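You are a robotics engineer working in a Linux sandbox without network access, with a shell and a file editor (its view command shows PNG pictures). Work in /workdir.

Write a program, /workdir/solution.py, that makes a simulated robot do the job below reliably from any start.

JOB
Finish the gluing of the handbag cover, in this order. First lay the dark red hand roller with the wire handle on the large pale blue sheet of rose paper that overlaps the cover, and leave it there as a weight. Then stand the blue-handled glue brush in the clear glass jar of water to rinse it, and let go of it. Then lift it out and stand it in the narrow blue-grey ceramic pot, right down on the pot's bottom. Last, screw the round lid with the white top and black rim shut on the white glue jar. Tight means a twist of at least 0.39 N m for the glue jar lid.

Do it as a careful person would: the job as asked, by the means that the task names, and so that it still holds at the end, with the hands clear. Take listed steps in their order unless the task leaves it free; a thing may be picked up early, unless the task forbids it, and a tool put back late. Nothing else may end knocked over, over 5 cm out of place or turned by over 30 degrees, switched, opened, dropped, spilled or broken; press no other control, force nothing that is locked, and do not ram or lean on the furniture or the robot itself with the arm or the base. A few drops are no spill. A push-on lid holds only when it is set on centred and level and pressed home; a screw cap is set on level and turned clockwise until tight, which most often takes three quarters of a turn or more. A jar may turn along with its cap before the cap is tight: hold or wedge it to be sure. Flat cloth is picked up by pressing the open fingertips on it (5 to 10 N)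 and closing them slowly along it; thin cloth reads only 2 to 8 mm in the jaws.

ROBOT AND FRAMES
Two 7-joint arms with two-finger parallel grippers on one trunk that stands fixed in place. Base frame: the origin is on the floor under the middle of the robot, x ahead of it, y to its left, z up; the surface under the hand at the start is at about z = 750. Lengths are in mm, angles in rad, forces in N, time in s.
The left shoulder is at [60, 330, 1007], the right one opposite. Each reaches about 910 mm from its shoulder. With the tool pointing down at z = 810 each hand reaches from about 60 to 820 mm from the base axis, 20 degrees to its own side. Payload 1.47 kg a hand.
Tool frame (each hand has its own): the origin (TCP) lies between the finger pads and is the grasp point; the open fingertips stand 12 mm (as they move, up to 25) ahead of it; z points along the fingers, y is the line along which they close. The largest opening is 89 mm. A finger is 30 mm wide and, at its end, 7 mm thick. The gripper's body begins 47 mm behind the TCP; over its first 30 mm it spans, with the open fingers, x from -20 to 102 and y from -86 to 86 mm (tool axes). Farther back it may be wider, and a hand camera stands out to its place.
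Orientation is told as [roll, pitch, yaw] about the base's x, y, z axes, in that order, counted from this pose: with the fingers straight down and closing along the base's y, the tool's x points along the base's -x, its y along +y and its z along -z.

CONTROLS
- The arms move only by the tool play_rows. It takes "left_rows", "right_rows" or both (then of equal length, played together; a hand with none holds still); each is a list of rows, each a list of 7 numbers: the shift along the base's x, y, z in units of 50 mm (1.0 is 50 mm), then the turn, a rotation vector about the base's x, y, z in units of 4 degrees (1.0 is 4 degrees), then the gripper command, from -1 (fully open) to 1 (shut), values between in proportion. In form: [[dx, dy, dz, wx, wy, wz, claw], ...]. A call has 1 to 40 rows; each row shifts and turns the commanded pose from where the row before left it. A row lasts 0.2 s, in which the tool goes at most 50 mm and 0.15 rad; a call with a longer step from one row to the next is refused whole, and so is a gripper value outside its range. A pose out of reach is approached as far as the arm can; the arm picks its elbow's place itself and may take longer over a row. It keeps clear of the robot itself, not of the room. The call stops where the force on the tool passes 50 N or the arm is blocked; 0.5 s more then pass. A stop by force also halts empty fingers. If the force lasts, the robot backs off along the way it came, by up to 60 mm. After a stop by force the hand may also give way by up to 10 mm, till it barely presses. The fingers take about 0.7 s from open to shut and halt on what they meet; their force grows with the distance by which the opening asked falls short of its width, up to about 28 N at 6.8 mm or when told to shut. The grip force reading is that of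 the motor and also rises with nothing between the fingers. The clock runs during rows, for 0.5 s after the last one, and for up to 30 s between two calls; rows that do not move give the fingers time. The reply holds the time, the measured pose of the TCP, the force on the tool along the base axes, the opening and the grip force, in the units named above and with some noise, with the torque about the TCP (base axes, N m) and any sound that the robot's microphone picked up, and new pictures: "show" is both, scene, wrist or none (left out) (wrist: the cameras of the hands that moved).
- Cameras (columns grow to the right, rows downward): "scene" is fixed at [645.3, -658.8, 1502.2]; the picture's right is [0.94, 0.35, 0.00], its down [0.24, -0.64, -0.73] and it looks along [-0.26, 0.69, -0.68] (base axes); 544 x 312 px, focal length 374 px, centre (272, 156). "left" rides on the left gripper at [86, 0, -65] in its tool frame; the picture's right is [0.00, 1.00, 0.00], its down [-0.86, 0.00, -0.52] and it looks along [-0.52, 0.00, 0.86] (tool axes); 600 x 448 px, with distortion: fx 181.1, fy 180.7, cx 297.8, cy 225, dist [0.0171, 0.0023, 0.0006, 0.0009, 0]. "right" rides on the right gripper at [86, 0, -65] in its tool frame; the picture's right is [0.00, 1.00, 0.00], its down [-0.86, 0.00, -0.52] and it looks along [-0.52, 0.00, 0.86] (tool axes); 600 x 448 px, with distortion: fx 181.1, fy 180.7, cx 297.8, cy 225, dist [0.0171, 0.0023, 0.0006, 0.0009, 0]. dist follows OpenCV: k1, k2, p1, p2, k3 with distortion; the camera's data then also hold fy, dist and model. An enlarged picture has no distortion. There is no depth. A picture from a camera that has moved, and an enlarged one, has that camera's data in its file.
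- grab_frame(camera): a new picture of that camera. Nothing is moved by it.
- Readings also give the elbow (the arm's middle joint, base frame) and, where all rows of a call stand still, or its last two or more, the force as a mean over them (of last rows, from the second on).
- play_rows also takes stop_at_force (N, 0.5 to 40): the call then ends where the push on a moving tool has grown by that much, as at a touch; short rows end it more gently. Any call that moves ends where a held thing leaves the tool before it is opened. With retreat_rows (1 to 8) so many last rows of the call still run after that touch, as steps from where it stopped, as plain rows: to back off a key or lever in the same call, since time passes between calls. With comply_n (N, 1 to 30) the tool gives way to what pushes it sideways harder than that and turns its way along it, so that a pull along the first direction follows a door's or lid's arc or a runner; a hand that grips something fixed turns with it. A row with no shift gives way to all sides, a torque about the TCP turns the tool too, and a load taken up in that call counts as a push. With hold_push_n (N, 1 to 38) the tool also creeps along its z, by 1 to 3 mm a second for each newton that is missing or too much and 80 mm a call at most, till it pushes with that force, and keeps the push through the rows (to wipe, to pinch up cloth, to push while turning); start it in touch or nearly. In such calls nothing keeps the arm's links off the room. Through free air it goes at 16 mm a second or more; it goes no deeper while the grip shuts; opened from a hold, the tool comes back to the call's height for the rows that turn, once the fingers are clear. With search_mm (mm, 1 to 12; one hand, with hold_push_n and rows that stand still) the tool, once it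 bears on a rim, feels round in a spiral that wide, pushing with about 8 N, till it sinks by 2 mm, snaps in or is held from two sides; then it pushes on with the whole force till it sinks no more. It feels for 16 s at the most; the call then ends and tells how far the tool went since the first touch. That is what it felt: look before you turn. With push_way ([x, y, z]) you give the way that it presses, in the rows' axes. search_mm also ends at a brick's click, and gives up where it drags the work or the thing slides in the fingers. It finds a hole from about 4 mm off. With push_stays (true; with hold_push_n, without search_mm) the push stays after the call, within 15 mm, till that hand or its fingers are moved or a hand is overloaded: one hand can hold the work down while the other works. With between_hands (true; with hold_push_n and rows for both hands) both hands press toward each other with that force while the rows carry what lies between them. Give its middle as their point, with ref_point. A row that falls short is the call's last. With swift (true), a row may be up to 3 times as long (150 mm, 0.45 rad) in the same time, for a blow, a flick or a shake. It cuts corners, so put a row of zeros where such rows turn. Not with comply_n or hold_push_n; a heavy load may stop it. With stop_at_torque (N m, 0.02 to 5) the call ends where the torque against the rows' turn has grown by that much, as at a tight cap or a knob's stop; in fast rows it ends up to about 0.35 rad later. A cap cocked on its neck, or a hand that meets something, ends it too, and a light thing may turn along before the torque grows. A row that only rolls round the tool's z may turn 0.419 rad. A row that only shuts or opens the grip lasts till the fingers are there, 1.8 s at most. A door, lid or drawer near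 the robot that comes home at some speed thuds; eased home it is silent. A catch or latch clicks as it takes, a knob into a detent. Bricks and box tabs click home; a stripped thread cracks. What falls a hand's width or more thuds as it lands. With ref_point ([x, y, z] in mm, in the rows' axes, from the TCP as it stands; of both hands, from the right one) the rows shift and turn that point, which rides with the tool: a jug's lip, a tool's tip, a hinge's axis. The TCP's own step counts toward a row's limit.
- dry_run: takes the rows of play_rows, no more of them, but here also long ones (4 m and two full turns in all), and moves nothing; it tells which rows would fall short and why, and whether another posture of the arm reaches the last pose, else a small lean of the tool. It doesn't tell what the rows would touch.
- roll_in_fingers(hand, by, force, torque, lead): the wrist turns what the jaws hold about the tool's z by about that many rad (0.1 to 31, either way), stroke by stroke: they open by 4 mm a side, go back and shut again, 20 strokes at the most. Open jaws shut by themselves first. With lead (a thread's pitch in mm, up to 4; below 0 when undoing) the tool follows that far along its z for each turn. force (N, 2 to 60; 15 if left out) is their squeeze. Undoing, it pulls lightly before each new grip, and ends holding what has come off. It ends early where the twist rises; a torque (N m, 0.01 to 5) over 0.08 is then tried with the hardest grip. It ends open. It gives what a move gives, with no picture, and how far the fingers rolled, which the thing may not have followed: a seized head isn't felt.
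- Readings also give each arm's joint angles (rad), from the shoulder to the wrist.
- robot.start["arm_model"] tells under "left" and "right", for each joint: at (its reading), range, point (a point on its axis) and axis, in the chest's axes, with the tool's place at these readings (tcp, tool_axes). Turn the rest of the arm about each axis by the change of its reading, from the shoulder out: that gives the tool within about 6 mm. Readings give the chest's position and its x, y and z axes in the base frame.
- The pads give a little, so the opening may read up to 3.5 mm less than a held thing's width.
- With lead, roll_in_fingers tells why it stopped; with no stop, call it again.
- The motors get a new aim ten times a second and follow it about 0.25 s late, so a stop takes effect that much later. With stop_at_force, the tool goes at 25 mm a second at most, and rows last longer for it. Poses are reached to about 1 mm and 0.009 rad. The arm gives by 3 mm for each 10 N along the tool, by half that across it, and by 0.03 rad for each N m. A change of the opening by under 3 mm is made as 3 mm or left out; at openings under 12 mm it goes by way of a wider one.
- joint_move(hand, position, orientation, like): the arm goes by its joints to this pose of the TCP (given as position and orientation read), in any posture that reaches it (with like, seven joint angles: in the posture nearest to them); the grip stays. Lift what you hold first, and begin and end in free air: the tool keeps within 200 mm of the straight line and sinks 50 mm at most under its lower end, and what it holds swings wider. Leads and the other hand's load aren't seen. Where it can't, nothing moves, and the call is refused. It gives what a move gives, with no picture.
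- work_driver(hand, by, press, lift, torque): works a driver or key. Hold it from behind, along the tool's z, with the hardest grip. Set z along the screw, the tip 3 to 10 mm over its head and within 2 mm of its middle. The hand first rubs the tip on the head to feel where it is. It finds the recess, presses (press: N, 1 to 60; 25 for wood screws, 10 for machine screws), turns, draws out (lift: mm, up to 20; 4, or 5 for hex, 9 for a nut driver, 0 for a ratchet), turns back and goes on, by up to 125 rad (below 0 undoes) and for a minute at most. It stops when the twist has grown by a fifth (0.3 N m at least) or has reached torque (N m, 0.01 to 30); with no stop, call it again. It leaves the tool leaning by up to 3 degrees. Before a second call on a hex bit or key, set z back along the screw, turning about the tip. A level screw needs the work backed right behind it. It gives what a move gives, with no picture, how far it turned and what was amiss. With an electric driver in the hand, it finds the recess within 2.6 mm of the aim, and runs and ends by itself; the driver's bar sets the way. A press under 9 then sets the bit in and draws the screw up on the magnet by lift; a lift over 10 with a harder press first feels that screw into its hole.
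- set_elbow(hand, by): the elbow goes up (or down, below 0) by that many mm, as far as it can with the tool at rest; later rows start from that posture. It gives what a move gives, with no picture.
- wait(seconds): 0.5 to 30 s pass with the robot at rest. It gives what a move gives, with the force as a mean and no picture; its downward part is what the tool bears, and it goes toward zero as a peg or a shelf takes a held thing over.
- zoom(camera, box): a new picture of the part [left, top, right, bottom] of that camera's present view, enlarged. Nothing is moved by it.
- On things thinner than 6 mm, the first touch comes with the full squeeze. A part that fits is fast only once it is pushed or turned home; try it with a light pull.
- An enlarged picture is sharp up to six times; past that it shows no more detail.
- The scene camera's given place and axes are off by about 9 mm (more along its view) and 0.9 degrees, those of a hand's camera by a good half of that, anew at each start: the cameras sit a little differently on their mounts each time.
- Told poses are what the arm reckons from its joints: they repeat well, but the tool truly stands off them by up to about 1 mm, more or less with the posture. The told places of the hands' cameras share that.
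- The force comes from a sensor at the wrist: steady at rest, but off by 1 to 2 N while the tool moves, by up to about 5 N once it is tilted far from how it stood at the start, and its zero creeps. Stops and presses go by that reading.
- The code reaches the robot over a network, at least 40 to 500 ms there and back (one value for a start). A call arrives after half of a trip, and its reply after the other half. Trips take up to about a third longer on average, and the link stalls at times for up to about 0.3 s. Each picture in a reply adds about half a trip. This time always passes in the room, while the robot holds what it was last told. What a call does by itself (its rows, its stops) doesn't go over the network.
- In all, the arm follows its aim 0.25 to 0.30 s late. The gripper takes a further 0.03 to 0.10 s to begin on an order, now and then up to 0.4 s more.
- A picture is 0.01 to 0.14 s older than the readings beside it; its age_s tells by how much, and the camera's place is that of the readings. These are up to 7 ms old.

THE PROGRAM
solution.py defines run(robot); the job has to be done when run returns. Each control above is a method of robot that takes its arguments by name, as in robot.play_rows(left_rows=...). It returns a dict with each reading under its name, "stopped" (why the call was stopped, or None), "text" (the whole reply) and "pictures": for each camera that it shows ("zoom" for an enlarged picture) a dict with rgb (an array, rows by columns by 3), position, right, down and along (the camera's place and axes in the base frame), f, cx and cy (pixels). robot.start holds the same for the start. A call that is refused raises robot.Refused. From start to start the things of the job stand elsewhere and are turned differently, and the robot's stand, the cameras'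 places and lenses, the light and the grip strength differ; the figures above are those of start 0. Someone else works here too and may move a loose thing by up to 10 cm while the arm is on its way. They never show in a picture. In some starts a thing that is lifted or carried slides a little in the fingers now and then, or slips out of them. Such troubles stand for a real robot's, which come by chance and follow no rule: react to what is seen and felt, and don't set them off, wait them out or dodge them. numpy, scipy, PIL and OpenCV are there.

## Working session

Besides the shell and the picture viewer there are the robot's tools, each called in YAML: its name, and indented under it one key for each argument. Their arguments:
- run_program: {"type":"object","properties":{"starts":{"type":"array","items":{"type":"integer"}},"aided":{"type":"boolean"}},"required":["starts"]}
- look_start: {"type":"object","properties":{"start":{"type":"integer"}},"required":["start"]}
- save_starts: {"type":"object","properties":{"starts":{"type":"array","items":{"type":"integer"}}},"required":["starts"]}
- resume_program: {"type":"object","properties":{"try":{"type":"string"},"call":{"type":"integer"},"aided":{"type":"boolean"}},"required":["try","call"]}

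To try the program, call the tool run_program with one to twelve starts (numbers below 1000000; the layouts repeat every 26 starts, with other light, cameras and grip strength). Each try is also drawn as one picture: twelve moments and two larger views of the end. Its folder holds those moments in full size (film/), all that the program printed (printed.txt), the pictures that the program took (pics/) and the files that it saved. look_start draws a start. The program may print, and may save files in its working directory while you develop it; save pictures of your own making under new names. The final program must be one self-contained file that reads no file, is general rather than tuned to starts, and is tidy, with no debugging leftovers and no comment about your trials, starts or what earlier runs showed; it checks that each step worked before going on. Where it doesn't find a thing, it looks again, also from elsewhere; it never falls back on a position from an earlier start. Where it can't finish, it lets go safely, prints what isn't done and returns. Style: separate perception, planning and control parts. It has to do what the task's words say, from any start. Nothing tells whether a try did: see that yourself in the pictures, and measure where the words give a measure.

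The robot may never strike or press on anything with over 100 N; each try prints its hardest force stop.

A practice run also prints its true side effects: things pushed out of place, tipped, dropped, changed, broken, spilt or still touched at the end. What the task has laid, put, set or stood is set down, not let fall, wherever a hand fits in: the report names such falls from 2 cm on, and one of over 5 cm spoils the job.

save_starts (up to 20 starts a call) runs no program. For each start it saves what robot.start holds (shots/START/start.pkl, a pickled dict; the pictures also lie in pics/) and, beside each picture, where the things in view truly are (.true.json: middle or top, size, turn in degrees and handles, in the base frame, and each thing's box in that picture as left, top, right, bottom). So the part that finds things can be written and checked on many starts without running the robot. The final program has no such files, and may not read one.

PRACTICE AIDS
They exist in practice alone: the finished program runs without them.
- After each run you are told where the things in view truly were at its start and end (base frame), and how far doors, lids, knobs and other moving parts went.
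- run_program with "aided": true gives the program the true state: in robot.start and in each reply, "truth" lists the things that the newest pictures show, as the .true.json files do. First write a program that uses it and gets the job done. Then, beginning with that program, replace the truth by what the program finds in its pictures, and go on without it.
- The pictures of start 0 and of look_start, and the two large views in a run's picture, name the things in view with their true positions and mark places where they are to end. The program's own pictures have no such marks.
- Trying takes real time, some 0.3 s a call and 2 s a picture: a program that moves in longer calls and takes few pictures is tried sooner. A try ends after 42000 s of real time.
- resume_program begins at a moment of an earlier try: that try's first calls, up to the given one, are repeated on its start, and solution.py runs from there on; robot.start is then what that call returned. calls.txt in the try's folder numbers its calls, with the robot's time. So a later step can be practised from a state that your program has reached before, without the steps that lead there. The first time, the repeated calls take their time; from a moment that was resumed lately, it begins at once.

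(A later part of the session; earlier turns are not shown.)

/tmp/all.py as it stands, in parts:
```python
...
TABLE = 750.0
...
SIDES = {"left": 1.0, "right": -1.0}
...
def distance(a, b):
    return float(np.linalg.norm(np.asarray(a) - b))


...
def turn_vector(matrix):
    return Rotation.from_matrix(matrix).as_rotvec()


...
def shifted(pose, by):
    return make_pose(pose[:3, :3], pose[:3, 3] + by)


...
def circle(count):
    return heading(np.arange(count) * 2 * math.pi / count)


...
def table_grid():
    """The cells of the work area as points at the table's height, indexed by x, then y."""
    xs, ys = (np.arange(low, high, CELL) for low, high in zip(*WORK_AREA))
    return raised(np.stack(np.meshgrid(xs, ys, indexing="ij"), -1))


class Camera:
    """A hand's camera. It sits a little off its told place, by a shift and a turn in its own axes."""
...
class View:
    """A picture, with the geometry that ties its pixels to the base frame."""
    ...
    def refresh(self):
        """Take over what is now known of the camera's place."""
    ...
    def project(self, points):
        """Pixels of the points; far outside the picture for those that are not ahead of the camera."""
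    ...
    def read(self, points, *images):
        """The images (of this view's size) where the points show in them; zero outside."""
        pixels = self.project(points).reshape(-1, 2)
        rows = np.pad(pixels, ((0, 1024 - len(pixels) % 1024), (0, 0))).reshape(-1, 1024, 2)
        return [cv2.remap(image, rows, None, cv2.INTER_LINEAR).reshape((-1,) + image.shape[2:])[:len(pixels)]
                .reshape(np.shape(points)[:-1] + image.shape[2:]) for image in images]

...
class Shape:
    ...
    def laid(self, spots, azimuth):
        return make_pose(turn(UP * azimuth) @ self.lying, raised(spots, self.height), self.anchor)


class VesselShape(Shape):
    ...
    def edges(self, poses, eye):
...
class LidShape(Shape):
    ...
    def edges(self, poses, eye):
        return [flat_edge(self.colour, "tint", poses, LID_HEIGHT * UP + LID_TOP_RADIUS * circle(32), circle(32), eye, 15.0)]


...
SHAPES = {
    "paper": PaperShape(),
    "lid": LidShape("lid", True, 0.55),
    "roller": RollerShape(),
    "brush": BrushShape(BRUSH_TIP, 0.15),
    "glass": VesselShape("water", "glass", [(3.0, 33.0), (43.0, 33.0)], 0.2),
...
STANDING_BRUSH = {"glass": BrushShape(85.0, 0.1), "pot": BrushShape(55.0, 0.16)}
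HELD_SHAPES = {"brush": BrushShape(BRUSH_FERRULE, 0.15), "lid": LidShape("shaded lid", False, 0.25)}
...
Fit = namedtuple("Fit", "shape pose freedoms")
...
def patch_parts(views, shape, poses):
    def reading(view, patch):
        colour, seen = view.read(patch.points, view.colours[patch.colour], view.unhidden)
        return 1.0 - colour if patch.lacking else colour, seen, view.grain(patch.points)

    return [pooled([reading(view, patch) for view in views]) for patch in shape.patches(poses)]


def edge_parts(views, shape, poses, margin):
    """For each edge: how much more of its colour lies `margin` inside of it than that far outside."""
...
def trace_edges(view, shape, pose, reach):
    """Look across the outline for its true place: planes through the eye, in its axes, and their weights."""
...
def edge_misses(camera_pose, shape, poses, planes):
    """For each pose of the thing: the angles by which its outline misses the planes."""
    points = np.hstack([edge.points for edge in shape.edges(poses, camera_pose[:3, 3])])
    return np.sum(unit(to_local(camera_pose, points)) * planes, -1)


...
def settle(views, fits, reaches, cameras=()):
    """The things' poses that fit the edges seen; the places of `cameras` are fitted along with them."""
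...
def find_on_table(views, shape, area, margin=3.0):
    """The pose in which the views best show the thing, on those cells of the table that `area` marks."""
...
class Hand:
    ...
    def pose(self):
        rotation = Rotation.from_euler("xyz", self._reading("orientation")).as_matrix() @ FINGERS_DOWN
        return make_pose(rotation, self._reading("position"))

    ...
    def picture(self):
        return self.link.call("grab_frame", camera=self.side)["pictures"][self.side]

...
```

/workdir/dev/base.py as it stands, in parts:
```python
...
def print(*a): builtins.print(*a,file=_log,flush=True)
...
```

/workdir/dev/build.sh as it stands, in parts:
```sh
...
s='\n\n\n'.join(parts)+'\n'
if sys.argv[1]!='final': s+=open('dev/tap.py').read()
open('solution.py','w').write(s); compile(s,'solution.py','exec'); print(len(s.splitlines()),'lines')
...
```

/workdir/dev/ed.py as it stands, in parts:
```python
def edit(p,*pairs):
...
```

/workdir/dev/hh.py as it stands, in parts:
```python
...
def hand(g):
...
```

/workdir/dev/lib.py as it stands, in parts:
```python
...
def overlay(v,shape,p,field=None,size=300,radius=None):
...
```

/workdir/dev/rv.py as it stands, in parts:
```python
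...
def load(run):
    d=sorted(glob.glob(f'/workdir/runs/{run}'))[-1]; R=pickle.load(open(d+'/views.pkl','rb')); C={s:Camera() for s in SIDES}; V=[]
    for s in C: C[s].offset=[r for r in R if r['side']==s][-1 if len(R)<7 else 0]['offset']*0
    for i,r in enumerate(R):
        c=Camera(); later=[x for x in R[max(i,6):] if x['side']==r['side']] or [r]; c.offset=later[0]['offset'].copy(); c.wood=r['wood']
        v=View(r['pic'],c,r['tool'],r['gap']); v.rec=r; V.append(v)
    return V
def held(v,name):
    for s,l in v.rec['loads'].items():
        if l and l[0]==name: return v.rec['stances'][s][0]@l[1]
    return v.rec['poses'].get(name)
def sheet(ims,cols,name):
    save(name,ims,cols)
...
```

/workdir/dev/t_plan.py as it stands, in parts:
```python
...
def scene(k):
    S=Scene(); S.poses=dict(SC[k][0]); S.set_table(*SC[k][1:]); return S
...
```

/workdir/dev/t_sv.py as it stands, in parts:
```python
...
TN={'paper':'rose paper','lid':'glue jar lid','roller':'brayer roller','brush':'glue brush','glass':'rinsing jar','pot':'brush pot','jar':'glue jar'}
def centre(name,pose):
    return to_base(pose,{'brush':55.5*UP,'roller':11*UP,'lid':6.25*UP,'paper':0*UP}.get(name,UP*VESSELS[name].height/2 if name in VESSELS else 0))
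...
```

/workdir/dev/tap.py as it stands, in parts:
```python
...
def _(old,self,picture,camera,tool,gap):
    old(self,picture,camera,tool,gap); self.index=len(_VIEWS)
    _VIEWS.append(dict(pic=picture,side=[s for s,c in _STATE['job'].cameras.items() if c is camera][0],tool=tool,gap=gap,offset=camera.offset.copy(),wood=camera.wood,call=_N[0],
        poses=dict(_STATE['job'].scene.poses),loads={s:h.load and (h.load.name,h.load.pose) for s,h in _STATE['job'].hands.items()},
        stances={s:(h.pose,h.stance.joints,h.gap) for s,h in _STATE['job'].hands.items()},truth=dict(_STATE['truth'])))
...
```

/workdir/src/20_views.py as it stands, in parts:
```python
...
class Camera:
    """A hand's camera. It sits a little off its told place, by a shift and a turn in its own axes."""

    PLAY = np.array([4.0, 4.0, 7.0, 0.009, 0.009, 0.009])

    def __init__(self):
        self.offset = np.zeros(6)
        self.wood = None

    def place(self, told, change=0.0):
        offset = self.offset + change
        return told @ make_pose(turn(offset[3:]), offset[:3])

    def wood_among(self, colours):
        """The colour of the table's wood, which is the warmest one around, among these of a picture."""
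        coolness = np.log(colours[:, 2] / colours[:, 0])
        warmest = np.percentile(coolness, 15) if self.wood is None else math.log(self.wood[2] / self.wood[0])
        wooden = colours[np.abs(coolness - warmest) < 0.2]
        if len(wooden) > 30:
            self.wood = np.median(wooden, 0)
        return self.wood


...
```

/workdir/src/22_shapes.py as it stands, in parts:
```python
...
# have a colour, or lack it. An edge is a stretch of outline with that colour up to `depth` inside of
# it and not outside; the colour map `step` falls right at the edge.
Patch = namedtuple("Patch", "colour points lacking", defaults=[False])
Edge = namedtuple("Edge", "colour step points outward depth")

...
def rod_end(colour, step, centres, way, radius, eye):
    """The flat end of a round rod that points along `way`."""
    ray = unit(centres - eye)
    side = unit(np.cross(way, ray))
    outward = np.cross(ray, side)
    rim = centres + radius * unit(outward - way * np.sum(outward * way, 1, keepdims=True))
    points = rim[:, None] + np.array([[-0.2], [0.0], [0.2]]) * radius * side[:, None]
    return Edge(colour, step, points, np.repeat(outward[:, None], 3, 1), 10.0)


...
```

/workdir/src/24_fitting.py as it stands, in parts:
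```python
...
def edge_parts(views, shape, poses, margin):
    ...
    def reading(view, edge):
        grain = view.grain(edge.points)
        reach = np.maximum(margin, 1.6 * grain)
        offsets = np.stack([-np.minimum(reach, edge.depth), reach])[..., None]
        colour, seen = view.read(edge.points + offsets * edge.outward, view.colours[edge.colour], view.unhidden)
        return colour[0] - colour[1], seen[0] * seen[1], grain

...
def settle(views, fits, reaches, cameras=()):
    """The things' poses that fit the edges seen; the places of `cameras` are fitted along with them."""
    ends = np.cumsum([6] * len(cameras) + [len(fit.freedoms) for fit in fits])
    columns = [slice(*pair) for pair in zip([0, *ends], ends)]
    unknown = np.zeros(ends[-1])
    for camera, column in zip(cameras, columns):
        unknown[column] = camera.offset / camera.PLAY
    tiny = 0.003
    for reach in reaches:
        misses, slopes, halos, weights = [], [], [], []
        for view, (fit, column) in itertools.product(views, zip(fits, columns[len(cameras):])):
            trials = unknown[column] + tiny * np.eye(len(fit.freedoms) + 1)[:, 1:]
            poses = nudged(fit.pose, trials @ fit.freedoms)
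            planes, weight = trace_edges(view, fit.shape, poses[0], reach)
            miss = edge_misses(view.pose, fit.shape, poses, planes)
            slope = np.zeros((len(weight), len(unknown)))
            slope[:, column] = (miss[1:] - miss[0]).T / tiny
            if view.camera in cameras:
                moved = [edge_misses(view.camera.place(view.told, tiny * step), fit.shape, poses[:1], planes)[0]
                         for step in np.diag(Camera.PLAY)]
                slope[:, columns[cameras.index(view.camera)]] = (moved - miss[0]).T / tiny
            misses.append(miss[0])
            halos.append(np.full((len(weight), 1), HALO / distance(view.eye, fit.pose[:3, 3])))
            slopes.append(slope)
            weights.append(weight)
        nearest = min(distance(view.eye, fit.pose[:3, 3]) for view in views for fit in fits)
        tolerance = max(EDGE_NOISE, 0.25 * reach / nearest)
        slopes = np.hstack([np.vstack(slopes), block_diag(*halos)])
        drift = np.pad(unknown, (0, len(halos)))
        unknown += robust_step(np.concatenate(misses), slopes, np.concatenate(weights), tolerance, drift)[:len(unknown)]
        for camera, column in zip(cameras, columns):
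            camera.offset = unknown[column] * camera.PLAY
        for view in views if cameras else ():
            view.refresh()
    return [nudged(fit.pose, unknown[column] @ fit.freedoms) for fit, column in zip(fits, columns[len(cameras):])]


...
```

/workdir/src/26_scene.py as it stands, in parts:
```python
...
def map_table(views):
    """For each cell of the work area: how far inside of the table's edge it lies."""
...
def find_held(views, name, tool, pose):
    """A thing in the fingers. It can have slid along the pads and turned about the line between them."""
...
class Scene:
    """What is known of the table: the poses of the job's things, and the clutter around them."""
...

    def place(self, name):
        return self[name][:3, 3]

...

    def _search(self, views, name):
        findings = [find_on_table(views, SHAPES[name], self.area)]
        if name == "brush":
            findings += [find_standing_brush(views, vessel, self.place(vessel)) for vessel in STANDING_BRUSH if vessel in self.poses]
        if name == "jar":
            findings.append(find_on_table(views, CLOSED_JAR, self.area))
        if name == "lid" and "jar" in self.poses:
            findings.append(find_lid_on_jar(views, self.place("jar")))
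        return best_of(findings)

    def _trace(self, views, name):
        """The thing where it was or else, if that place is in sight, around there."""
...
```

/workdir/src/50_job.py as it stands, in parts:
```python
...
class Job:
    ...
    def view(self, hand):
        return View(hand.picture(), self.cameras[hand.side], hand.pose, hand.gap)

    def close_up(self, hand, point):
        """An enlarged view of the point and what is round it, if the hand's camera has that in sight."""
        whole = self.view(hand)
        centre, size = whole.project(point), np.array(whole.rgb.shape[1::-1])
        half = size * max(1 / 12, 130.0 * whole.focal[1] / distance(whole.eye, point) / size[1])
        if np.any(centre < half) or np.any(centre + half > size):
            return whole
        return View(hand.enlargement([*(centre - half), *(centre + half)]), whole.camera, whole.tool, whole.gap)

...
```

View /workdir/v/rv.png

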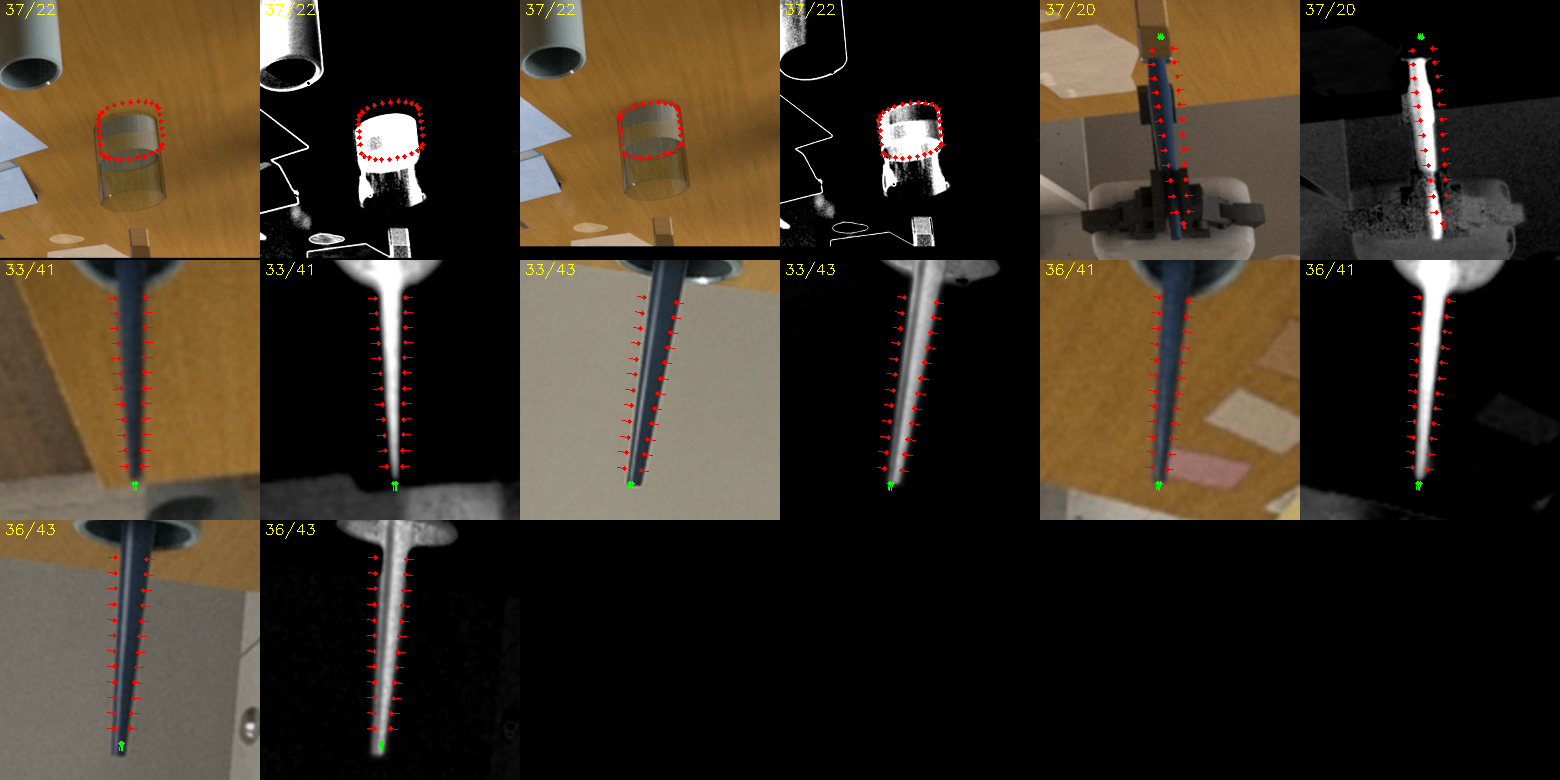

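```bash
cd /workdir/dev; cat > t_cal2.py <<'E'
from rv import *
from t_sv import TN, centre
import re
def show(o): return f"{o[:3].round(1)} {np.degrees(o[3:]).round(2).tolist()}"
def true_offsets(R,idx):
    C={s:Camera() for s in SIDES}
    for s in C: C[s].offset=[r for r in R if r['side']==s][4]['offset'].copy()
    V=[View(r['pic'],C[r['side']],r['tool'],r['gap']) for a in idx[:3] for r in R[a:a+6]]
    P=R[6]['poses']; T=R[5]['truth']; fits=[]
    for n in ('paper','lid','pot','jar'):
        p=shifted(P[n],(np.array(T[TN[n]]['centre'] if n!='paper' else np.mean(T[TN[n]]['corners'],0))-centre(n,P[n]))*[1,1,0]); fits.append(Fit(SHAPES[n],p,SHAPES[n].freedoms*([[0.01],[0.01],[1]] if n=='paper' else 0.01)))
    settle(V,fits,(10,6,4,3,3),list(C.values())); return {s:c.offset.copy() for s,c in C.items()}
if __name__=='__main__':
  for run in sys.argv[1:]:
    d=f'/workdir/runs/{run}'; R=pickle.load(open(d+'/views.pkl','rb')); idx=[int(m) for m in re.findall(r'survey v (\d+)',open(d+'/log.txt').read())]
    O=true_offsets(R,idx); print(run,'TRUE',show(O['left']),show(O['right']))
    for a,b in zip(idx[:4],idx[1:]): print('   ',a,show(R[b]['offset']),show(R[b+3]['offset']))
E
python t_cal2.py 012_start37 012_start36 012_start30 012_start53
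```

```text
012_start37 TRUE [ 0.9 -6.2 -8.3] [-0.15, -0.21, -0.12] [ 0.2 -0.4  0.1] [0.17, -0.08, -0.25]
    0 [ 1.1 -5.7 -7. ] [-0.07, -0.27, -0.01] [ 1.3 -2.3  1.3] [0.01, -0.27, -0.19]
    10 [ 1.4 -6.9 -8.2] [-0.25, -0.26, 0.06] [ 3.  -2.7  0.7] [-0.2, -0.53, 0.03]
    38 [ 1.8 -4.8 -7.9] [0.02, -0.32, -0.01] [ 0.3 -1.1  1.2] [0.18, -0.08, -0.15]
    66 [ 1.6 -6.3 -7.4] [-0.19, -0.3, -0.02] [ 1.4 -2.8  1.1] [-0.09, -0.29, -0.17]
012_start36 TRUE [-1.3 -5.1  2.9] [-0.18, 0.15, 0.09] [ -1.4 -10.1  -0. ] [0.03, -0.1, -0.23]
    0 [-1.8 -5.4  2. ] [-0.24, 0.22, 0.09] [-0.9 -9.2 -1. ] [0.08, -0.17, -0.26]
    10 [-1.3 -3.7  2.8] [0.02, 0.17, 0.05] [-1.5 -9.3 -0.6] [0.09, -0.12, -0.31]
    26 [-1.2 -6.1  2.4] [-0.31, 0.14, 0.03] [-0.9 -9.9 -1.2] [0.05, -0.16, -0.33]
    44 [-1.4 -5.1  2.7] [-0.2, 0.18, -0.01] [-1.2 -9.8 -0.9] [0.06, -0.12, -0.41]
012_start30 TRUE [-1.3  0.2 -5.4] [0.02, 0.02, -0.46] [ 1.7 -3.5  8.2] [0.21, -0.13, -0.05]
    0 [-1.4  0.4 -4.8] [0.04, 0.05, -0.5] [ 1.6 -3.   8.7] [0.28, -0.09, -0.11]
    10 [-1.   0.6 -4.1] [0.13, 0.01, -0.51] [ 0.8 -3.7  9.1] [0.17, -0.07, -0.09]
    26 [-0.3 -0.1 -4.8] [-0.02, -0.07, -0.54] [ 1.7 -3.4  8.6] [0.22, -0.11, -0.13]
    44 [-1.  -0.5 -5.1] [-0.09, -0.01, -0.47] [ 1.9 -3.3  8.7] [0.26, -0.11, -0.08]
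012_start53 TRUE [-2.9  1.   9. ] [0.03, 0.68, 0.44] [-5.1  0.9  3.3] [0.54, 0.32, 0.14]
    0 [-3.   0.9  9. ] [0.03, 0.7, 0.41] [-5.1  0.9  3.3] [0.53, 0.31, 0.13]
    10 [-2.9  1.6  9.6] [0.14, 0.7, 0.42] [-4.8  1.2  3.5] [0.56, 0.28, 0.13]
    26 [-2.7  0.4  8.7] [-0.08, 0.65, 0.43] [-5.1  0.8  3.2] [0.55, 0.34, 0.11]
    44 [-2.5  0.1  9. ] [-0.1, 0.65, 0.43] [-5.3  0.4  3.7] [0.49, 0.35, 0.15]
```

```bash
cd /workdir/dev; cat > t_ph.py <<'E'
from t_cal2 import *
def closeups(run):
    d=f'/workdir/runs/{run}'; R=pickle.load(open(d+'/views.pkl','rb')); log=open(d+'/log.txt').read(); idx=[int(m) for m in re.findall(r'survey v (\d+)',log)]
    O=true_offsets(R,idx); V=load(run)
    for name,i in re.findall(r'review (glass|pot) v \[(\d+)\]',log)[:9]:
        v=V[int(i)]
        if 'dist' in v.rec['pic'] and v.focal[0]<200: continue
        t=SHAPES[name].laid(np.array(v.rec['truth'][TN[name]]['centre'][:2],float),0); out=[]
        for off in (v.rec['offset'],O[v.rec['side']]):
            v.camera.offset=off; v.refresh(); f=find_on_table([v],SHAPES[name],np.linalg.norm(table_grid()-t[:3,3],axis=-1)<50); out.append((f.pose-t)[:2,3])
        print(run,name,i,v.rec['side'],'dist',round(distance(v.eye,t[:3,3])),'prior',(v.rec['poses'][name]-t)[:2,3],'own',out[0],'true cam',out[1])
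for r in sys.argv[1:]: closeups(r)
E
python t_ph.py 012_start{37,32,33,34,36,53} 011_start{9,10,7}; grep "survey v 10 " ../runs/012_start37/log.txt
```

```text
012_start37 glass 22 right dist 878 prior [0.6 1.7] own [10.2 32.2] true cam [ 4.5 23.9]
012_start37 glass 27 right dist 878 prior [10.1 30.1] own [10.2 31.5] true cam [ 4.5 23.6]
012_start37 glass 32 right dist 878 prior [10.2 31.4] own [ 9.8 31.9] true cam [ 4.1 24.2]
012_start37 glass 37 right dist 879 prior [ 9.8 31. ] own [ 9.9 31.4] true cam [ 4.2 23.6]
012_start32 glass 22 left dist 525 prior [-0.2  1.5] own [ 0.9 -1.7] true cam [ 1.3 -2. ]
012_start32 pot 42 right dist 525 prior [ 0.3 -1.5] own [ 0.7 -0.3] true cam [0.9 0.1]
012_start33 glass 22 left dist 598 prior [-0.  -0.4] own [ 1.4 -3.1] true cam [ 1.6 -3.2]
012_start34 glass 22 left dist 607 prior [-0.3 -0.2] own [ 1.8 -3.3] true cam [ 2.  -3.9]
012_start36 glass 22 left dist 625 prior [-0.5 -0.7] own [ 1.1 -2.4] true cam [ 1.7 -3.5]
012_start53 glass 22 right dist 765 prior [ 0.8 -1.2] own [2.3 1.6] true cam [1.8 1.4]
011_start9 glass 16 right dist 1049 prior [0.4 0.6] own [2.4 4.8] true cam [2.3 5.5]
011_start9 glass 36 right dist 1049 prior [ 2.6 -2.4] own [0.5 0.6] true cam [0.4 1.4]
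011_start9 pot 41 right dist 505 prior [0.8 1.6] own [2.2 2. ] true cam [1.2 1.2]
011_start10 glass 16 left dist 639 prior [-0.6 -1. ] own [ 0.5 -4. ] true cam [ 0.1 -3. ]
011_start7 glass 16 left dist 607 prior [1.5 0.6] own [ 1.7 -2. ] true cam [ 1.3 -2.6]
011_start7 glass 21 left dist 608 prior [-127.8  -18.6] own [ 1.4 -1.7] true cam [ 1.4 -5.5]
011_start7 glass 32 left dist 607 prior [-128.2  -10.9] own [ 0.9 -1.4] true cam [ 1.5 -5.1]
011_start7 glass 49 left dist 607 prior [-127.3  -16.4] own [ 2.  -2.8] true cam [ 1.4 -3.2]
011_start7 glass 60 left dist 607 prior [-128.1  -23.4] own [ 1.2 -2.9] true cam [ 1.1 -2.3]
011_start7 glass 77 left dist 607 prior [-127.5  -19.9] own [ 1.2 -2.2] true cam [ 1.  -2.8]
103 survey v 10 paper 1.6err[-0.6  0.1 -1. ] glass 3.8err[0.6 1.7 0.5] pot 2.5err[-2.1  2.7  0.5] jar 1.8err[-2.8  3.9  0. ] roller 4.2err[-0.9 -0.4 -1. ] brush 1.7err[-1.8  3.4  0.3] lid 1.8err[-4.5  1.8  0.2] 
```

```bash
cd /workdir/dev; cat > t_ph.py <<'E'
from t_cal2 import *
V=load('012_start37'); P=V[16].rec['poses']; ims=[]
for i in (21,22,13,14,15):
    v=V[i]; print(i,v.rec['side'],v.focal,v.centre,v.lens,v.told[:3,3],v.rec['pic'].get('age_s'),v.rec['stances']['right'][1].round(2).tolist(), np.degrees(turn_vector((np.linalg.inv(v.tool)@v.told)[:3,:3])).round(2),(np.linalg.inv(v.tool)@v.told)[:3,3])
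    im=cv2.resize(v.rgb,None,fx=1.33,fy=1.33,interpolation=cv2.INTER_CUBIC)
    for n in ('paper','pot','jar','glass','lid'):
        for e in SHAPES[n].edges(P[n][None],v.eye):
            for a in v.project(e.points[0]): cv2.circle(im,tuple(np.round((a+.5)*1.33-.5).astype(int)),1,(255,0,0),-1)
    ims.append(cv2.resize(im,(798,596)))
sheet(ims[:1]+ims[2:],2,'rv')
E
python t_ph.py
```

```text
21 right [181.1 180.7] [297.8 225. ] [0. 0. 0. 0. 0.] [ 247.  -593.  1140.5] 0.128 [-0.04, -0.65, -0.75, 2.07, 0.3, 1.69, 1.46] [-24.4 -24.5  87.6] [ 86.7   0.2 -65.1]
22 right [1079.4 1079.4] [-91.4 440.6] [0. 0. 0. 0. 0.] [ 247.  -593.  1140.5] 0.128 [-0.04, -0.65, -0.75, 2.07, 0.3, 1.69, 1.46] [-24.4 -24.5  87.6] [ 86.7   0.2 -65.1]
13 right [181.1 180.7] [297.8 225. ] [0. 0. 0. 0. 0.] [ 315.2 -241.8 1129.5] 0.104 [1.6, -0.77, -0.85, 2.13, -0.55, 1.58, -2.67] [-24.4 -24.3  87.8] [ 86.7  -0.  -64.6]
14 right [181.1 180.7] [297.8 225. ] [0. 0. 0. 0. 0.] [ 469.7  -79.2 1129.2] 0.132 [0.7, -0.19, -0.38, 2.06, 0.24, 1.16, -1.33] [-24.4 -24.4  87.5] [ 86.2  -0.7 -64.6]
15 right [181.1 180.7] [297.8 225. ] [0. 0. 0. 0. 0.] [ 657.6 -238.5 1129.6] 0.122 [0.51, 0.29, -0.39, 1.35, 0.17, 1.64, 0.48] [-24.4 -24.5  87.5] [ 86.    0.5 -64.4]
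```

View /workdir/v/rv.png

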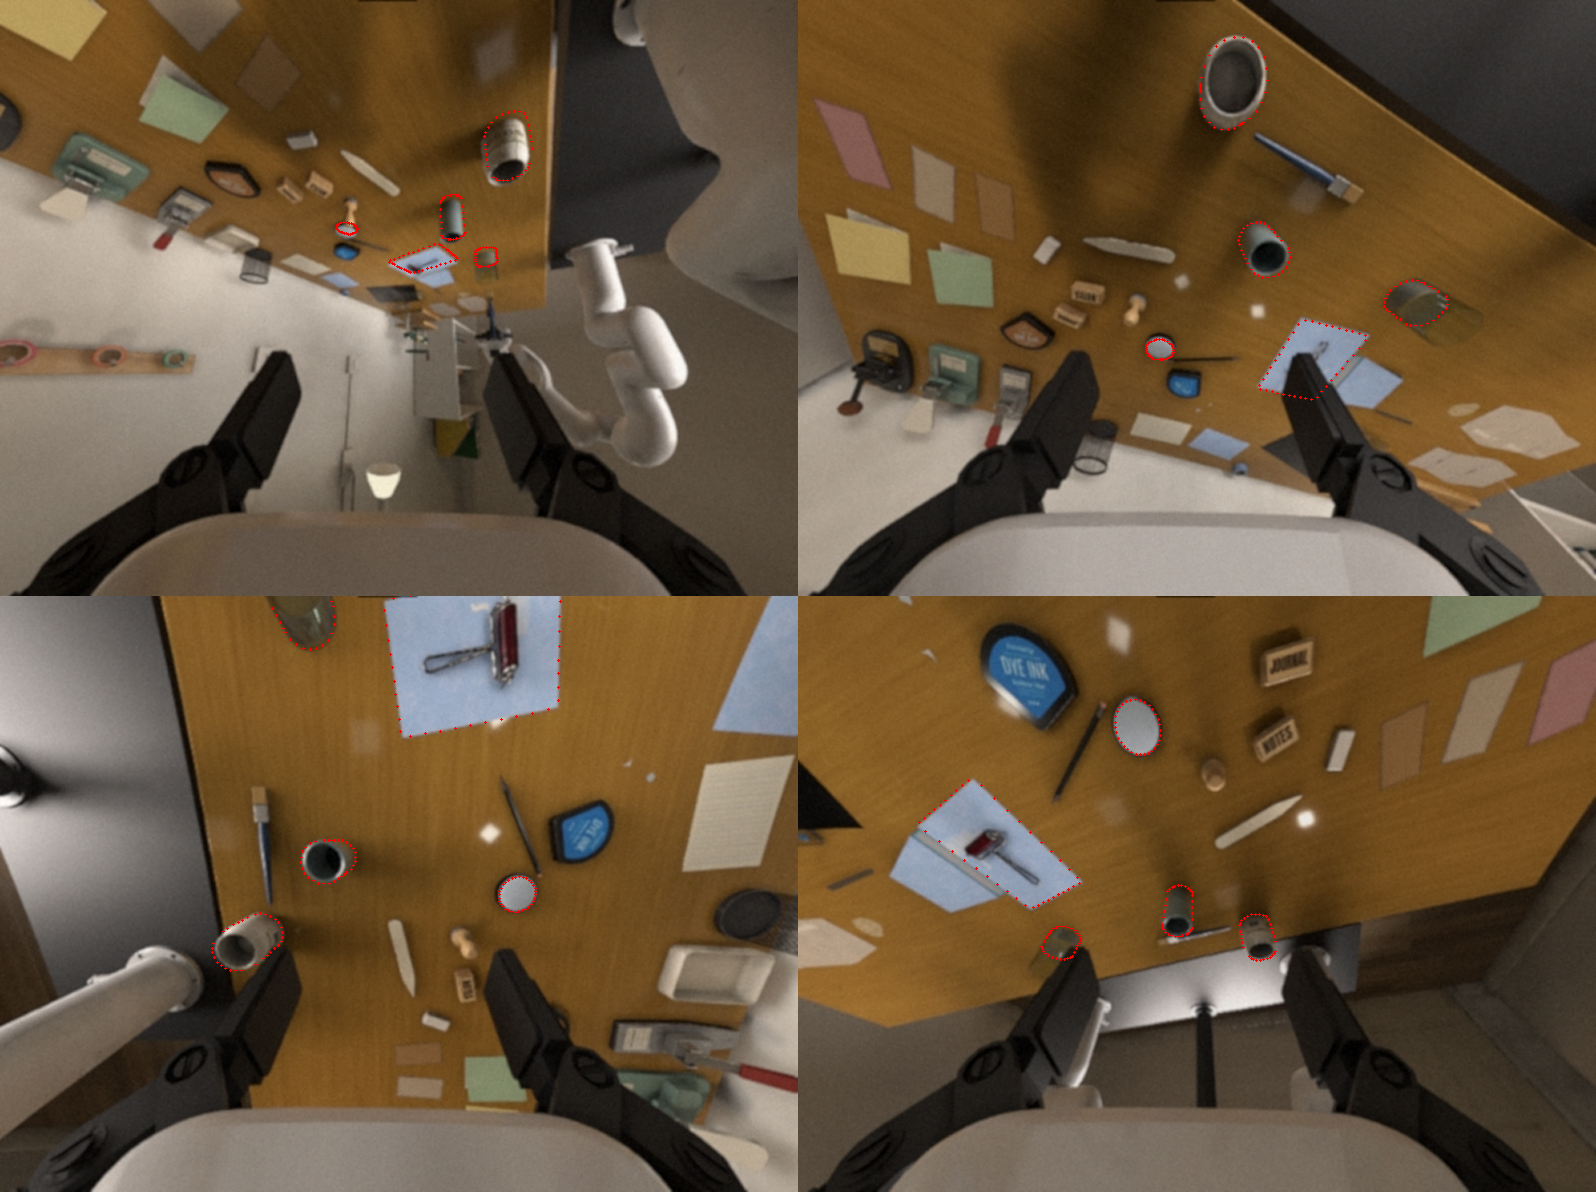

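```bash
cd /workdir/dev; cat > t_ph.py <<'E'
from t_cal2 import *
run='012_start37'; R=pickle.load(open(f'/workdir/runs/{run}/views.pkl','rb'))
P=R[6]['poses']; T=R[5]['truth']; fits=[]
for n in ('paper','lid','pot','jar','glass'):
    p=shifted(P[n],(np.array(T[TN[n]]['centre'] if n!='paper' else np.mean(T[TN[n]]['corners'],0))-centre(n,P[n]))*[1,1,0]); fits.append(Fit(SHAPES[n],p,SHAPES[n].freedoms*([[0.01],[0.01],[1]] if n=='paper' else 0.01)))
for i in (3,4,5,13,14,15,41,42,43,21,22,19):
    C=Camera(); C.offset=R[21]['offset'].copy(); r=R[i]; v=View(r['pic'],C,r['tool'],r['gap'])
    C.offset[:]=0; v.refresh()
    settle([v],fits,(25,15,10,6,4,3,3),[C]); w=[];m=[]
    for f in fits:
        pl,ww=trace_edges(v,f.shape,f.pose,4); m+=list(edge_misses(v.pose,f.shape,f.pose[None],pl)[0]); w+=list(ww)
    print(i,show(C.offset),'n',round(sum(w)),'med miss mrad',np.median(np.abs(m)[np.array(w)>.5])*1000,r['stances']['right'][1].round(2).tolist(), r['pic']['age_s'])
E
python t_ph.py; grep -n -A3 -E "^ *(4[0-7]) " ../runs/012_start37/calls.txt | cut -c1-200 | head -20
```

```text
3 [ 0.9 -3.5 -2.4] [-0.71, -0.57, -0.88] n 159 med miss mrad 2.0073783047929865 [0.75, -0.41, -0.24, 2.15, -0.09, 1.39, -2.6] 0.123
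4 [-0.5  1.6 -0.8] [0.26, 0.47, -0.5] n 122 med miss mrad 2.0536108625973033 [0.69, -0.25, -0.34, 2.15, 0.16, 1.01, -0.85] 0.13
5 [ 3.3 -0.4 -1.9] [0.82, -0.32, -0.47] n 139 med miss mrad 2.0577180605197976 [0.47, 0.13, -0.39, 1.57, 0.16, 1.54, 0.86] 0.107
13 [ 2.1 -3.2 -1.5] [-0.67, -0.74, -0.82] n 150 med miss mrad 2.084516536195041 [1.6, -0.77, -0.85, 2.13, -0.55, 1.58, -2.67] 0.104
14 [-0.1 -0.2 -1.2] [-0.24, 0.24, -0.49] n 122 med miss mrad 1.6008499231153217 [0.7, -0.19, -0.38, 2.06, 0.24, 1.16, -1.33] 0.132
15 [ 5.2 -1.  -1.9] [0.6, -0.42, -0.48] n 125 med miss mrad 2.1009537647673424 [0.51, 0.29, -0.39, 1.35, 0.17, 1.64, 0.48] 0.122
41 [ 0.5 -4.3 -1.7] [-0.96, -0.3, -0.72] n 164 med miss mrad 1.9697114480128897 [0.88, -0.35, -0.3, 2.09, -0.1, 1.39, -2.17] 0.131
42 [-1.4  2.5 -1.4] [0.6, 0.61, -0.59] n 137 med miss mrad 2.7249493552935213 [0.63, -0.27, -0.26, 2.19, 0.07, 0.92, -0.45] 0.108
43 [ 1.8 -1.8 -1.4] [0.67, -0.26, -0.7] n 148 med miss mrad 2.0059787621816287 [0.41, -0.03, -0.33, 1.75, 0.12, 1.47, 1.2] 0.109
21 [ 2.3 -5.  -3.6] [0.43, -0.35, -0.56] n 153 med miss mrad 1.4699355281980673 [-0.04, -0.65, -0.75, 2.07, 0.3, 1.69, 1.46] 0.128
22 [ 3.3 -1.6 -4.1] [0.51, -0.3, -0.93] n 76 med miss mrad 0.6511701312315737 [-0.04, -0.65, -0.75, 2.07, 0.3, 1.69, 1.46] 0.128
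19 [ 2.3 -5.1 -3.8] [0.39, -0.35, -0.56] n 151 med miss mrad 1.7648566154286338 [-0.04, -0.65, -0.75, 2.07, 0.3, 1.69, 1.46] 0.105
40:40 87.4 s grab_frame
41:41 89.3 s joint_move
42:42 94.8 s joint_move
43:43 95.0 s grab_frame
44:44 97.5 s joint_move
45:45 97.6 s grab_frame
46:46 100.5 s joint_move
47:47 100.6 s grab_frame
48-48 103.4 s joint_move
49-49 119.6 s joint_move
50-50 121.8 s play_rows
```

```bash
cd /workdir/dev; python - <<'E'
from ed import edit
edit('src/20_views.py',
(('    PLAY = np.array','    def place(self'),'''    PLAY = np.array([4.0, 4.0, 7.0, 0.009, 0.009, 0.009])  # of the mount
    SWAY = np.array([1.5, 1.5, 1.5, 0.012, 0.012, 0.012])  # of the arm, from one posture to another

    def __init__(self, expected=np.zeros(6), play=PLAY, wood=None):
        self.offset = self.expected = expected
        self.play, self.wood = play, wood

    def for_one_posture(self):
        """A copy whose place can be fitted to a single view."""
        return Camera(self.offset, self.SWAY, self.wood)

'''))
edit('src/24_fitting.py',
('unknown[column] = camera.offset / camera.PLAY','unknown[column] = (camera.offset - camera.expected) / camera.play'),
('np.diag(Camera.PLAY)','np.diag(view.camera.play)'),
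('camera.offset = unknown[column] * camera.PLAY','camera.offset = camera.expected + unknown[column] * camera.play'),
('reach = np.maximum(margin, 1.6 * grain)','reach = np.maximum(margin * edge.slack, 1.6 * grain)'))
edit('src/22_shapes.py',
('''# it and not outside; the colour map `step` falls right at the edge.''','''# it and not outside; the colour map `step` falls right at the edge. `slack` widens the margin allowed.'''),
('Edge = namedtuple("Edge", "colour step points outward depth")','Edge = namedtuple("Edge", "colour step points outward depth slack", defaults=[1.0])'),
('np.repeat(outward[:, None], 3, 1), 10.0)','np.repeat(outward[:, None], 3, 1), 10.0, slack=2.5)'))
edit('src/26_scene.py',
('''    def _search(self, views, name):''','''    def align(self, view):
        """Fit the view's camera to the things that stand on the table."""
        fits = [Fit(SHAPES[name], pose, 0.05 * SHAPES[name].freedoms) for name, pose in self.poses.items()
                if name not in ("roller", "brush") and pose[2, 3] < TABLE + 10.0]
        if fits:
            settle([view], fits, (20, 12, 8, 5), [view.camera])

    def _search(self, views, name):'''))
edit('src/50_job.py',
('''        whole = self.view(hand)
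''','''        whole = View(hand.picture(), self.cameras[hand.side].for_one_posture(), hand.pose, hand.gap)
        self.scene.align(whole)
'''))
edit('dev/tap.py',("side=[s for s,c in _STATE['job'].cameras.items() if c is camera][0]","side=min(SIDES,key=lambda s:distance(_STATE['job'].hands[s].pose[:3,3],tool[:3,3])),sway=camera.play is Camera.SWAY"))
E
cat > t_al.py <<'E'
# close-ups: target error and held-brush error without / with alignment
from t_cal2 import *
import multiprocessing as mp
def one(d):
    run=os.path.basename(d); V=load(run); log=open(d+'/log.txt').read(); out=[]; inland=map_table(V[:6])
    for kind,name,idx in re.findall(r'(review|held) (glass|pot|brush) v \[([\d, ]+)\]',log)[:24]:
        idx=[int(i) for i in idx.split(',')]; z=V[idx[-1]]; views=[V[i] for i in idx]; T=z.rec['truth']
        if z.focal[0]<200: continue
        P=views[0].rec['poses']; w=V[idx[-1]-1]
        if name not in P or kind=='review' and distance(centre(name,P[name]),T[TN[name]]['centre'])>(12 if name!='brush' else 30): continue
        res=[]; base=z.camera
        for al in (0,1):
            S=Scene(); S.inland=inland; S.poses=dict(P); w.camera=z.camera=base.for_one_posture(); w.refresh()
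            if al: S.align(w)
            z.refresh(); ang=np.degrees(np.linalg.norm((z.camera.offset-base.offset)[3:]))
            if kind=='held':
                side=views[0].rec['side']; f=find_held(views,'brush',views[0].rec['stances'][side][0],held(views[0],'brush')); p=f.pose; m=f.merit
            else: f=S._trace(views,name); p=f.pose; m=f.merit
            res+=[distance(centre(name,p),T[TN[name]]['centre']),m]
        z.camera=w.camera=base
        out.append((f'{kind} {name} {len(idx)}',f'{run[:3]}/{run[9:]}:{idx[0]}',*res,ang))
    return out
if __name__=='__main__':
    runs=[d for p in sys.argv[1:] for d in sorted(glob.glob(f'/workdir/runs/{p}*'))]
    with mp.Pool(2) as P: res=sum(P.map(one,runs,1),[])
    for n in sorted({r[0] for r in res}):
        A=[r for r in res if r[0]==n]; X=np.array([r[2:] for r in A])
        print(n,len(A),'ang',np.percentile(X[:,4],[50,90,100]).round(2).tolist())
        for c in (0,2): print('    err',np.percentile(X[:,c],[50,90]),[f'{X[i,c]:.0f}({A[i][1]})' for i in np.argsort(-X[:,c])[:3]],'merit',np.median(X[:,c+1]).round(1),[f'{X[i,c+1]:.1f}({A[i][1]})' for i in np.argsort(X[:,c+1])[:3]])
E
export OMP_NUM_THREADS=1; python t_al.py 010 011 012
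```

```text
held brush 2 56 ang [0.26, 0.53, 0.88]
    err [1.8 4.7] ['10(012/37:33)', '8(012/37:28)', '7(012/37:46)'] merit 3.2 ['1.2(012/37:18)', '1.7(012/37:23)', '2.0(012/37:33)']
    err [1.8 4.9] ['9(012/37:33)', '7(012/37:46)', '7(012/37:28)'] merit 3.2 ['2.0(011/28:26)', '2.1(010/3:28)', '2.5(011/9:12)']
review brush 1 1 ang [0.14, 0.14, 0.14]
    err [1. 1.] ['1(011/9:36)'] merit 3.1 ['3.1(011/9:36)']
    err [5.4 5.4] ['5(011/9:36)'] merit 0.2 ['0.2(011/9:36)']
review brush 2 91 ang [0.19, 0.43, 0.86]
    err [1.7 3.6] ['7(012/36:32)', '6(011/29:29)', '5(010/2:29)'] merit 6.0 ['1.1(012/53:23)', '1.3(012/33:41)', '1.3(012/34:41)']
    err [1.8 3.9] ['12(010/1:33)', '12(010/1:30)', '7(012/36:32)'] merit 5.9 ['0.1(010/1:33)', '0.2(010/1:30)', '0.9(012/36:32)']
review glass 1 28 ang [0.28, 0.48, 0.91]
    err [3.2 5.3] ['32(012/37:22)', '23(012/37:50)', '5(012/30:22)'] merit 3.6 ['1.8(012/53:22)', '2.5(011/9:36)', '2.9(011/27:39)']
    err [1.9 3.3] ['4(011/9:16)', '4(011/7:16)', '3(012/30:22)'] merit 3.8 ['1.9(012/53:22)', '2.5(011/9:36)', '2.9(011/27:39)']
review glass 2 72 ang [0.18, 0.44, 0.86]
    err [2.2 4. ] ['6(012/30:23)', '5(010/2:17)', '4(011/9:26)'] merit 2.0 ['0.9(012/32:32)', '1.0(011/12:23)', '1.1(011/10:23)']
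    err [2.  3.6] ['5(012/30:23)', '4(012/32:23)', '4(011/9:26)'] merit 2.2 ['0.9(012/32:32)', '1.0(011/12:23)', '1.1(011/28:23)']
review pot 1 3 ang [0.08, 0.36, 0.43]
    err [3.1 4.4] ['5(011/11:30)', '3(011/9:41)', '1(012/32:42)'] merit 2.5 ['2.2(012/32:42)', '2.5(011/11:30)', '2.6(011/9:41)']
    err [1.4 1.6] ['2(012/32:42)', '1(011/9:41)', '1(011/11:30)'] merit 2.4 ['2.2(012/32:42)', '2.4(011/11:30)', '2.6(011/9:41)']
review pot 2 20 ang [0.19, 0.38, 0.53]
    err [2.1 3.2] ['4(010/1:39)', '3(010/2:29)', '3(012/53:41)'] merit 2.1 ['1.2(010/2:29)', '1.5(011/28:29)', '1.7(012/36:41)']
    err [1.9 3.1] ['4(010/1:39)', '3(012/34:41)', '3(010/2:29)'] merit 2.2 ['1.3(010/4:29)', '1.4(012/30:41)', '1.5(012/33:41)']
```

```bash
cd /workdir/dev; cat > t_ph.py <<'E'
from t_cal2 import *
ims=[]
def add(v,shape,p,field,label,radius=None):
    im=overlay(v,shape,p,None,size=260,radius=radius); cv2.putText(im,label,(4,14),0,0.5,(255,255,0),1); ims.append(im)
    print(label,[(round(float(x[0][0]),2),round(float(x[1][0]),2)) for x in patch_parts([v],shape,p[None])+edge_parts([v],shape,p[None],3.0)])
for run,idx in (('010_start1',[30,32]),('011_start9',[36]),('012_start37',[33,35])):
    V=load(run); z=V[idx[-1]]; w=V[idx[-1]-1]; views=[V[i] for i in idx]; base=z.camera; S=Scene(); S.inland=map_table(V[:6]); S.poses=dict(views[0].rec['poses']); T=z.rec['truth']
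    w.camera=z.camera=base.for_one_posture(); w.refresh(); S.align(w); z.refresh(); print(run,show(z.camera.offset-base.offset))
    im=w.rgb.copy()
    for n in ('paper','pot','jar','glass','lid'):
        for e in SHAPES[n].edges(S[n][None],w.eye):
            for a in w.project(e.points[0]): cv2.circle(im,tuple(np.round(a).astype(int)),0,(255,0,0),-1)
    ims.append(im[60:320,170:430].copy())
    if '37' in run: f=find_held(views,'brush',views[0].tool,held(views[0],'brush')); sh=HELD_SHAPES['brush']
    else: f=S._trace(views,'brush'); sh=STANDING_BRUSH['glass']; print('glass err',centre('glass',S['glass'])-T[TN['glass']]['centre'])
    print(centre('brush',f.pose)-T[TN['brush']]['centre'],T[TN['brush']])
    for v in views: add(v,sh,f.pose,'handle',run)
sheet(ims,4,'rv')
E
python t_ph.py
```

```text
010_start1 [-0.3 -0.6 -0.2] [0.1, 0.08, -0.13]
glass err [-2.1 -1.2  0.5]
[-3.4 -7.9  8. ] {'name': 'glue brush', 'centre': [281.0, 48.0, 832.0], 'size': [20.0, 14.0, 175.0], 'yaw': -10.0, 'tilt': 31, 'foot_top_z': [753.0, 911.0]}
010_start1 [(0.76, 1.0), (0.07, 1.0)]
010_start1 [(0.35, 1.0), (0.04, 1.0)]
011_start9 [ 0.5 -0.4 -0.6] [0.02, -0.06, 0.13]
glass err [ 0.7 -0.1  0.5]
[ 0.5 -1.6  0.3] {'name': 'glue brush', 'centre': [529.0, 347.0, 832.0], 'size': [20.0, 14.0, 175.0], 'yaw': 47.0, 'tilt': 31, 'foot_top_z': [753.0, 910.0]}
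011_start9 [(0.5, 1.0), (0.62, 1.0)]
012_start37 [ 0.1 -2.7 -1. ] [0.59, 0.07, 0.39]
[ 1.4 -6.8  6.3] {'name': 'glue brush', 'centre': [369.0, 208.0, 954.0], 'size': [20.0, 14.0, 175.0], 'yaw': 2.0, 'tilt': 20, 'foot_top_z': [869.0, 1039.0]}
012_start37 [(0.61, 0.56), (0.92, 1.0)]
012_start37 [(0.59, 1.0), (0.94, 1.0)]
```

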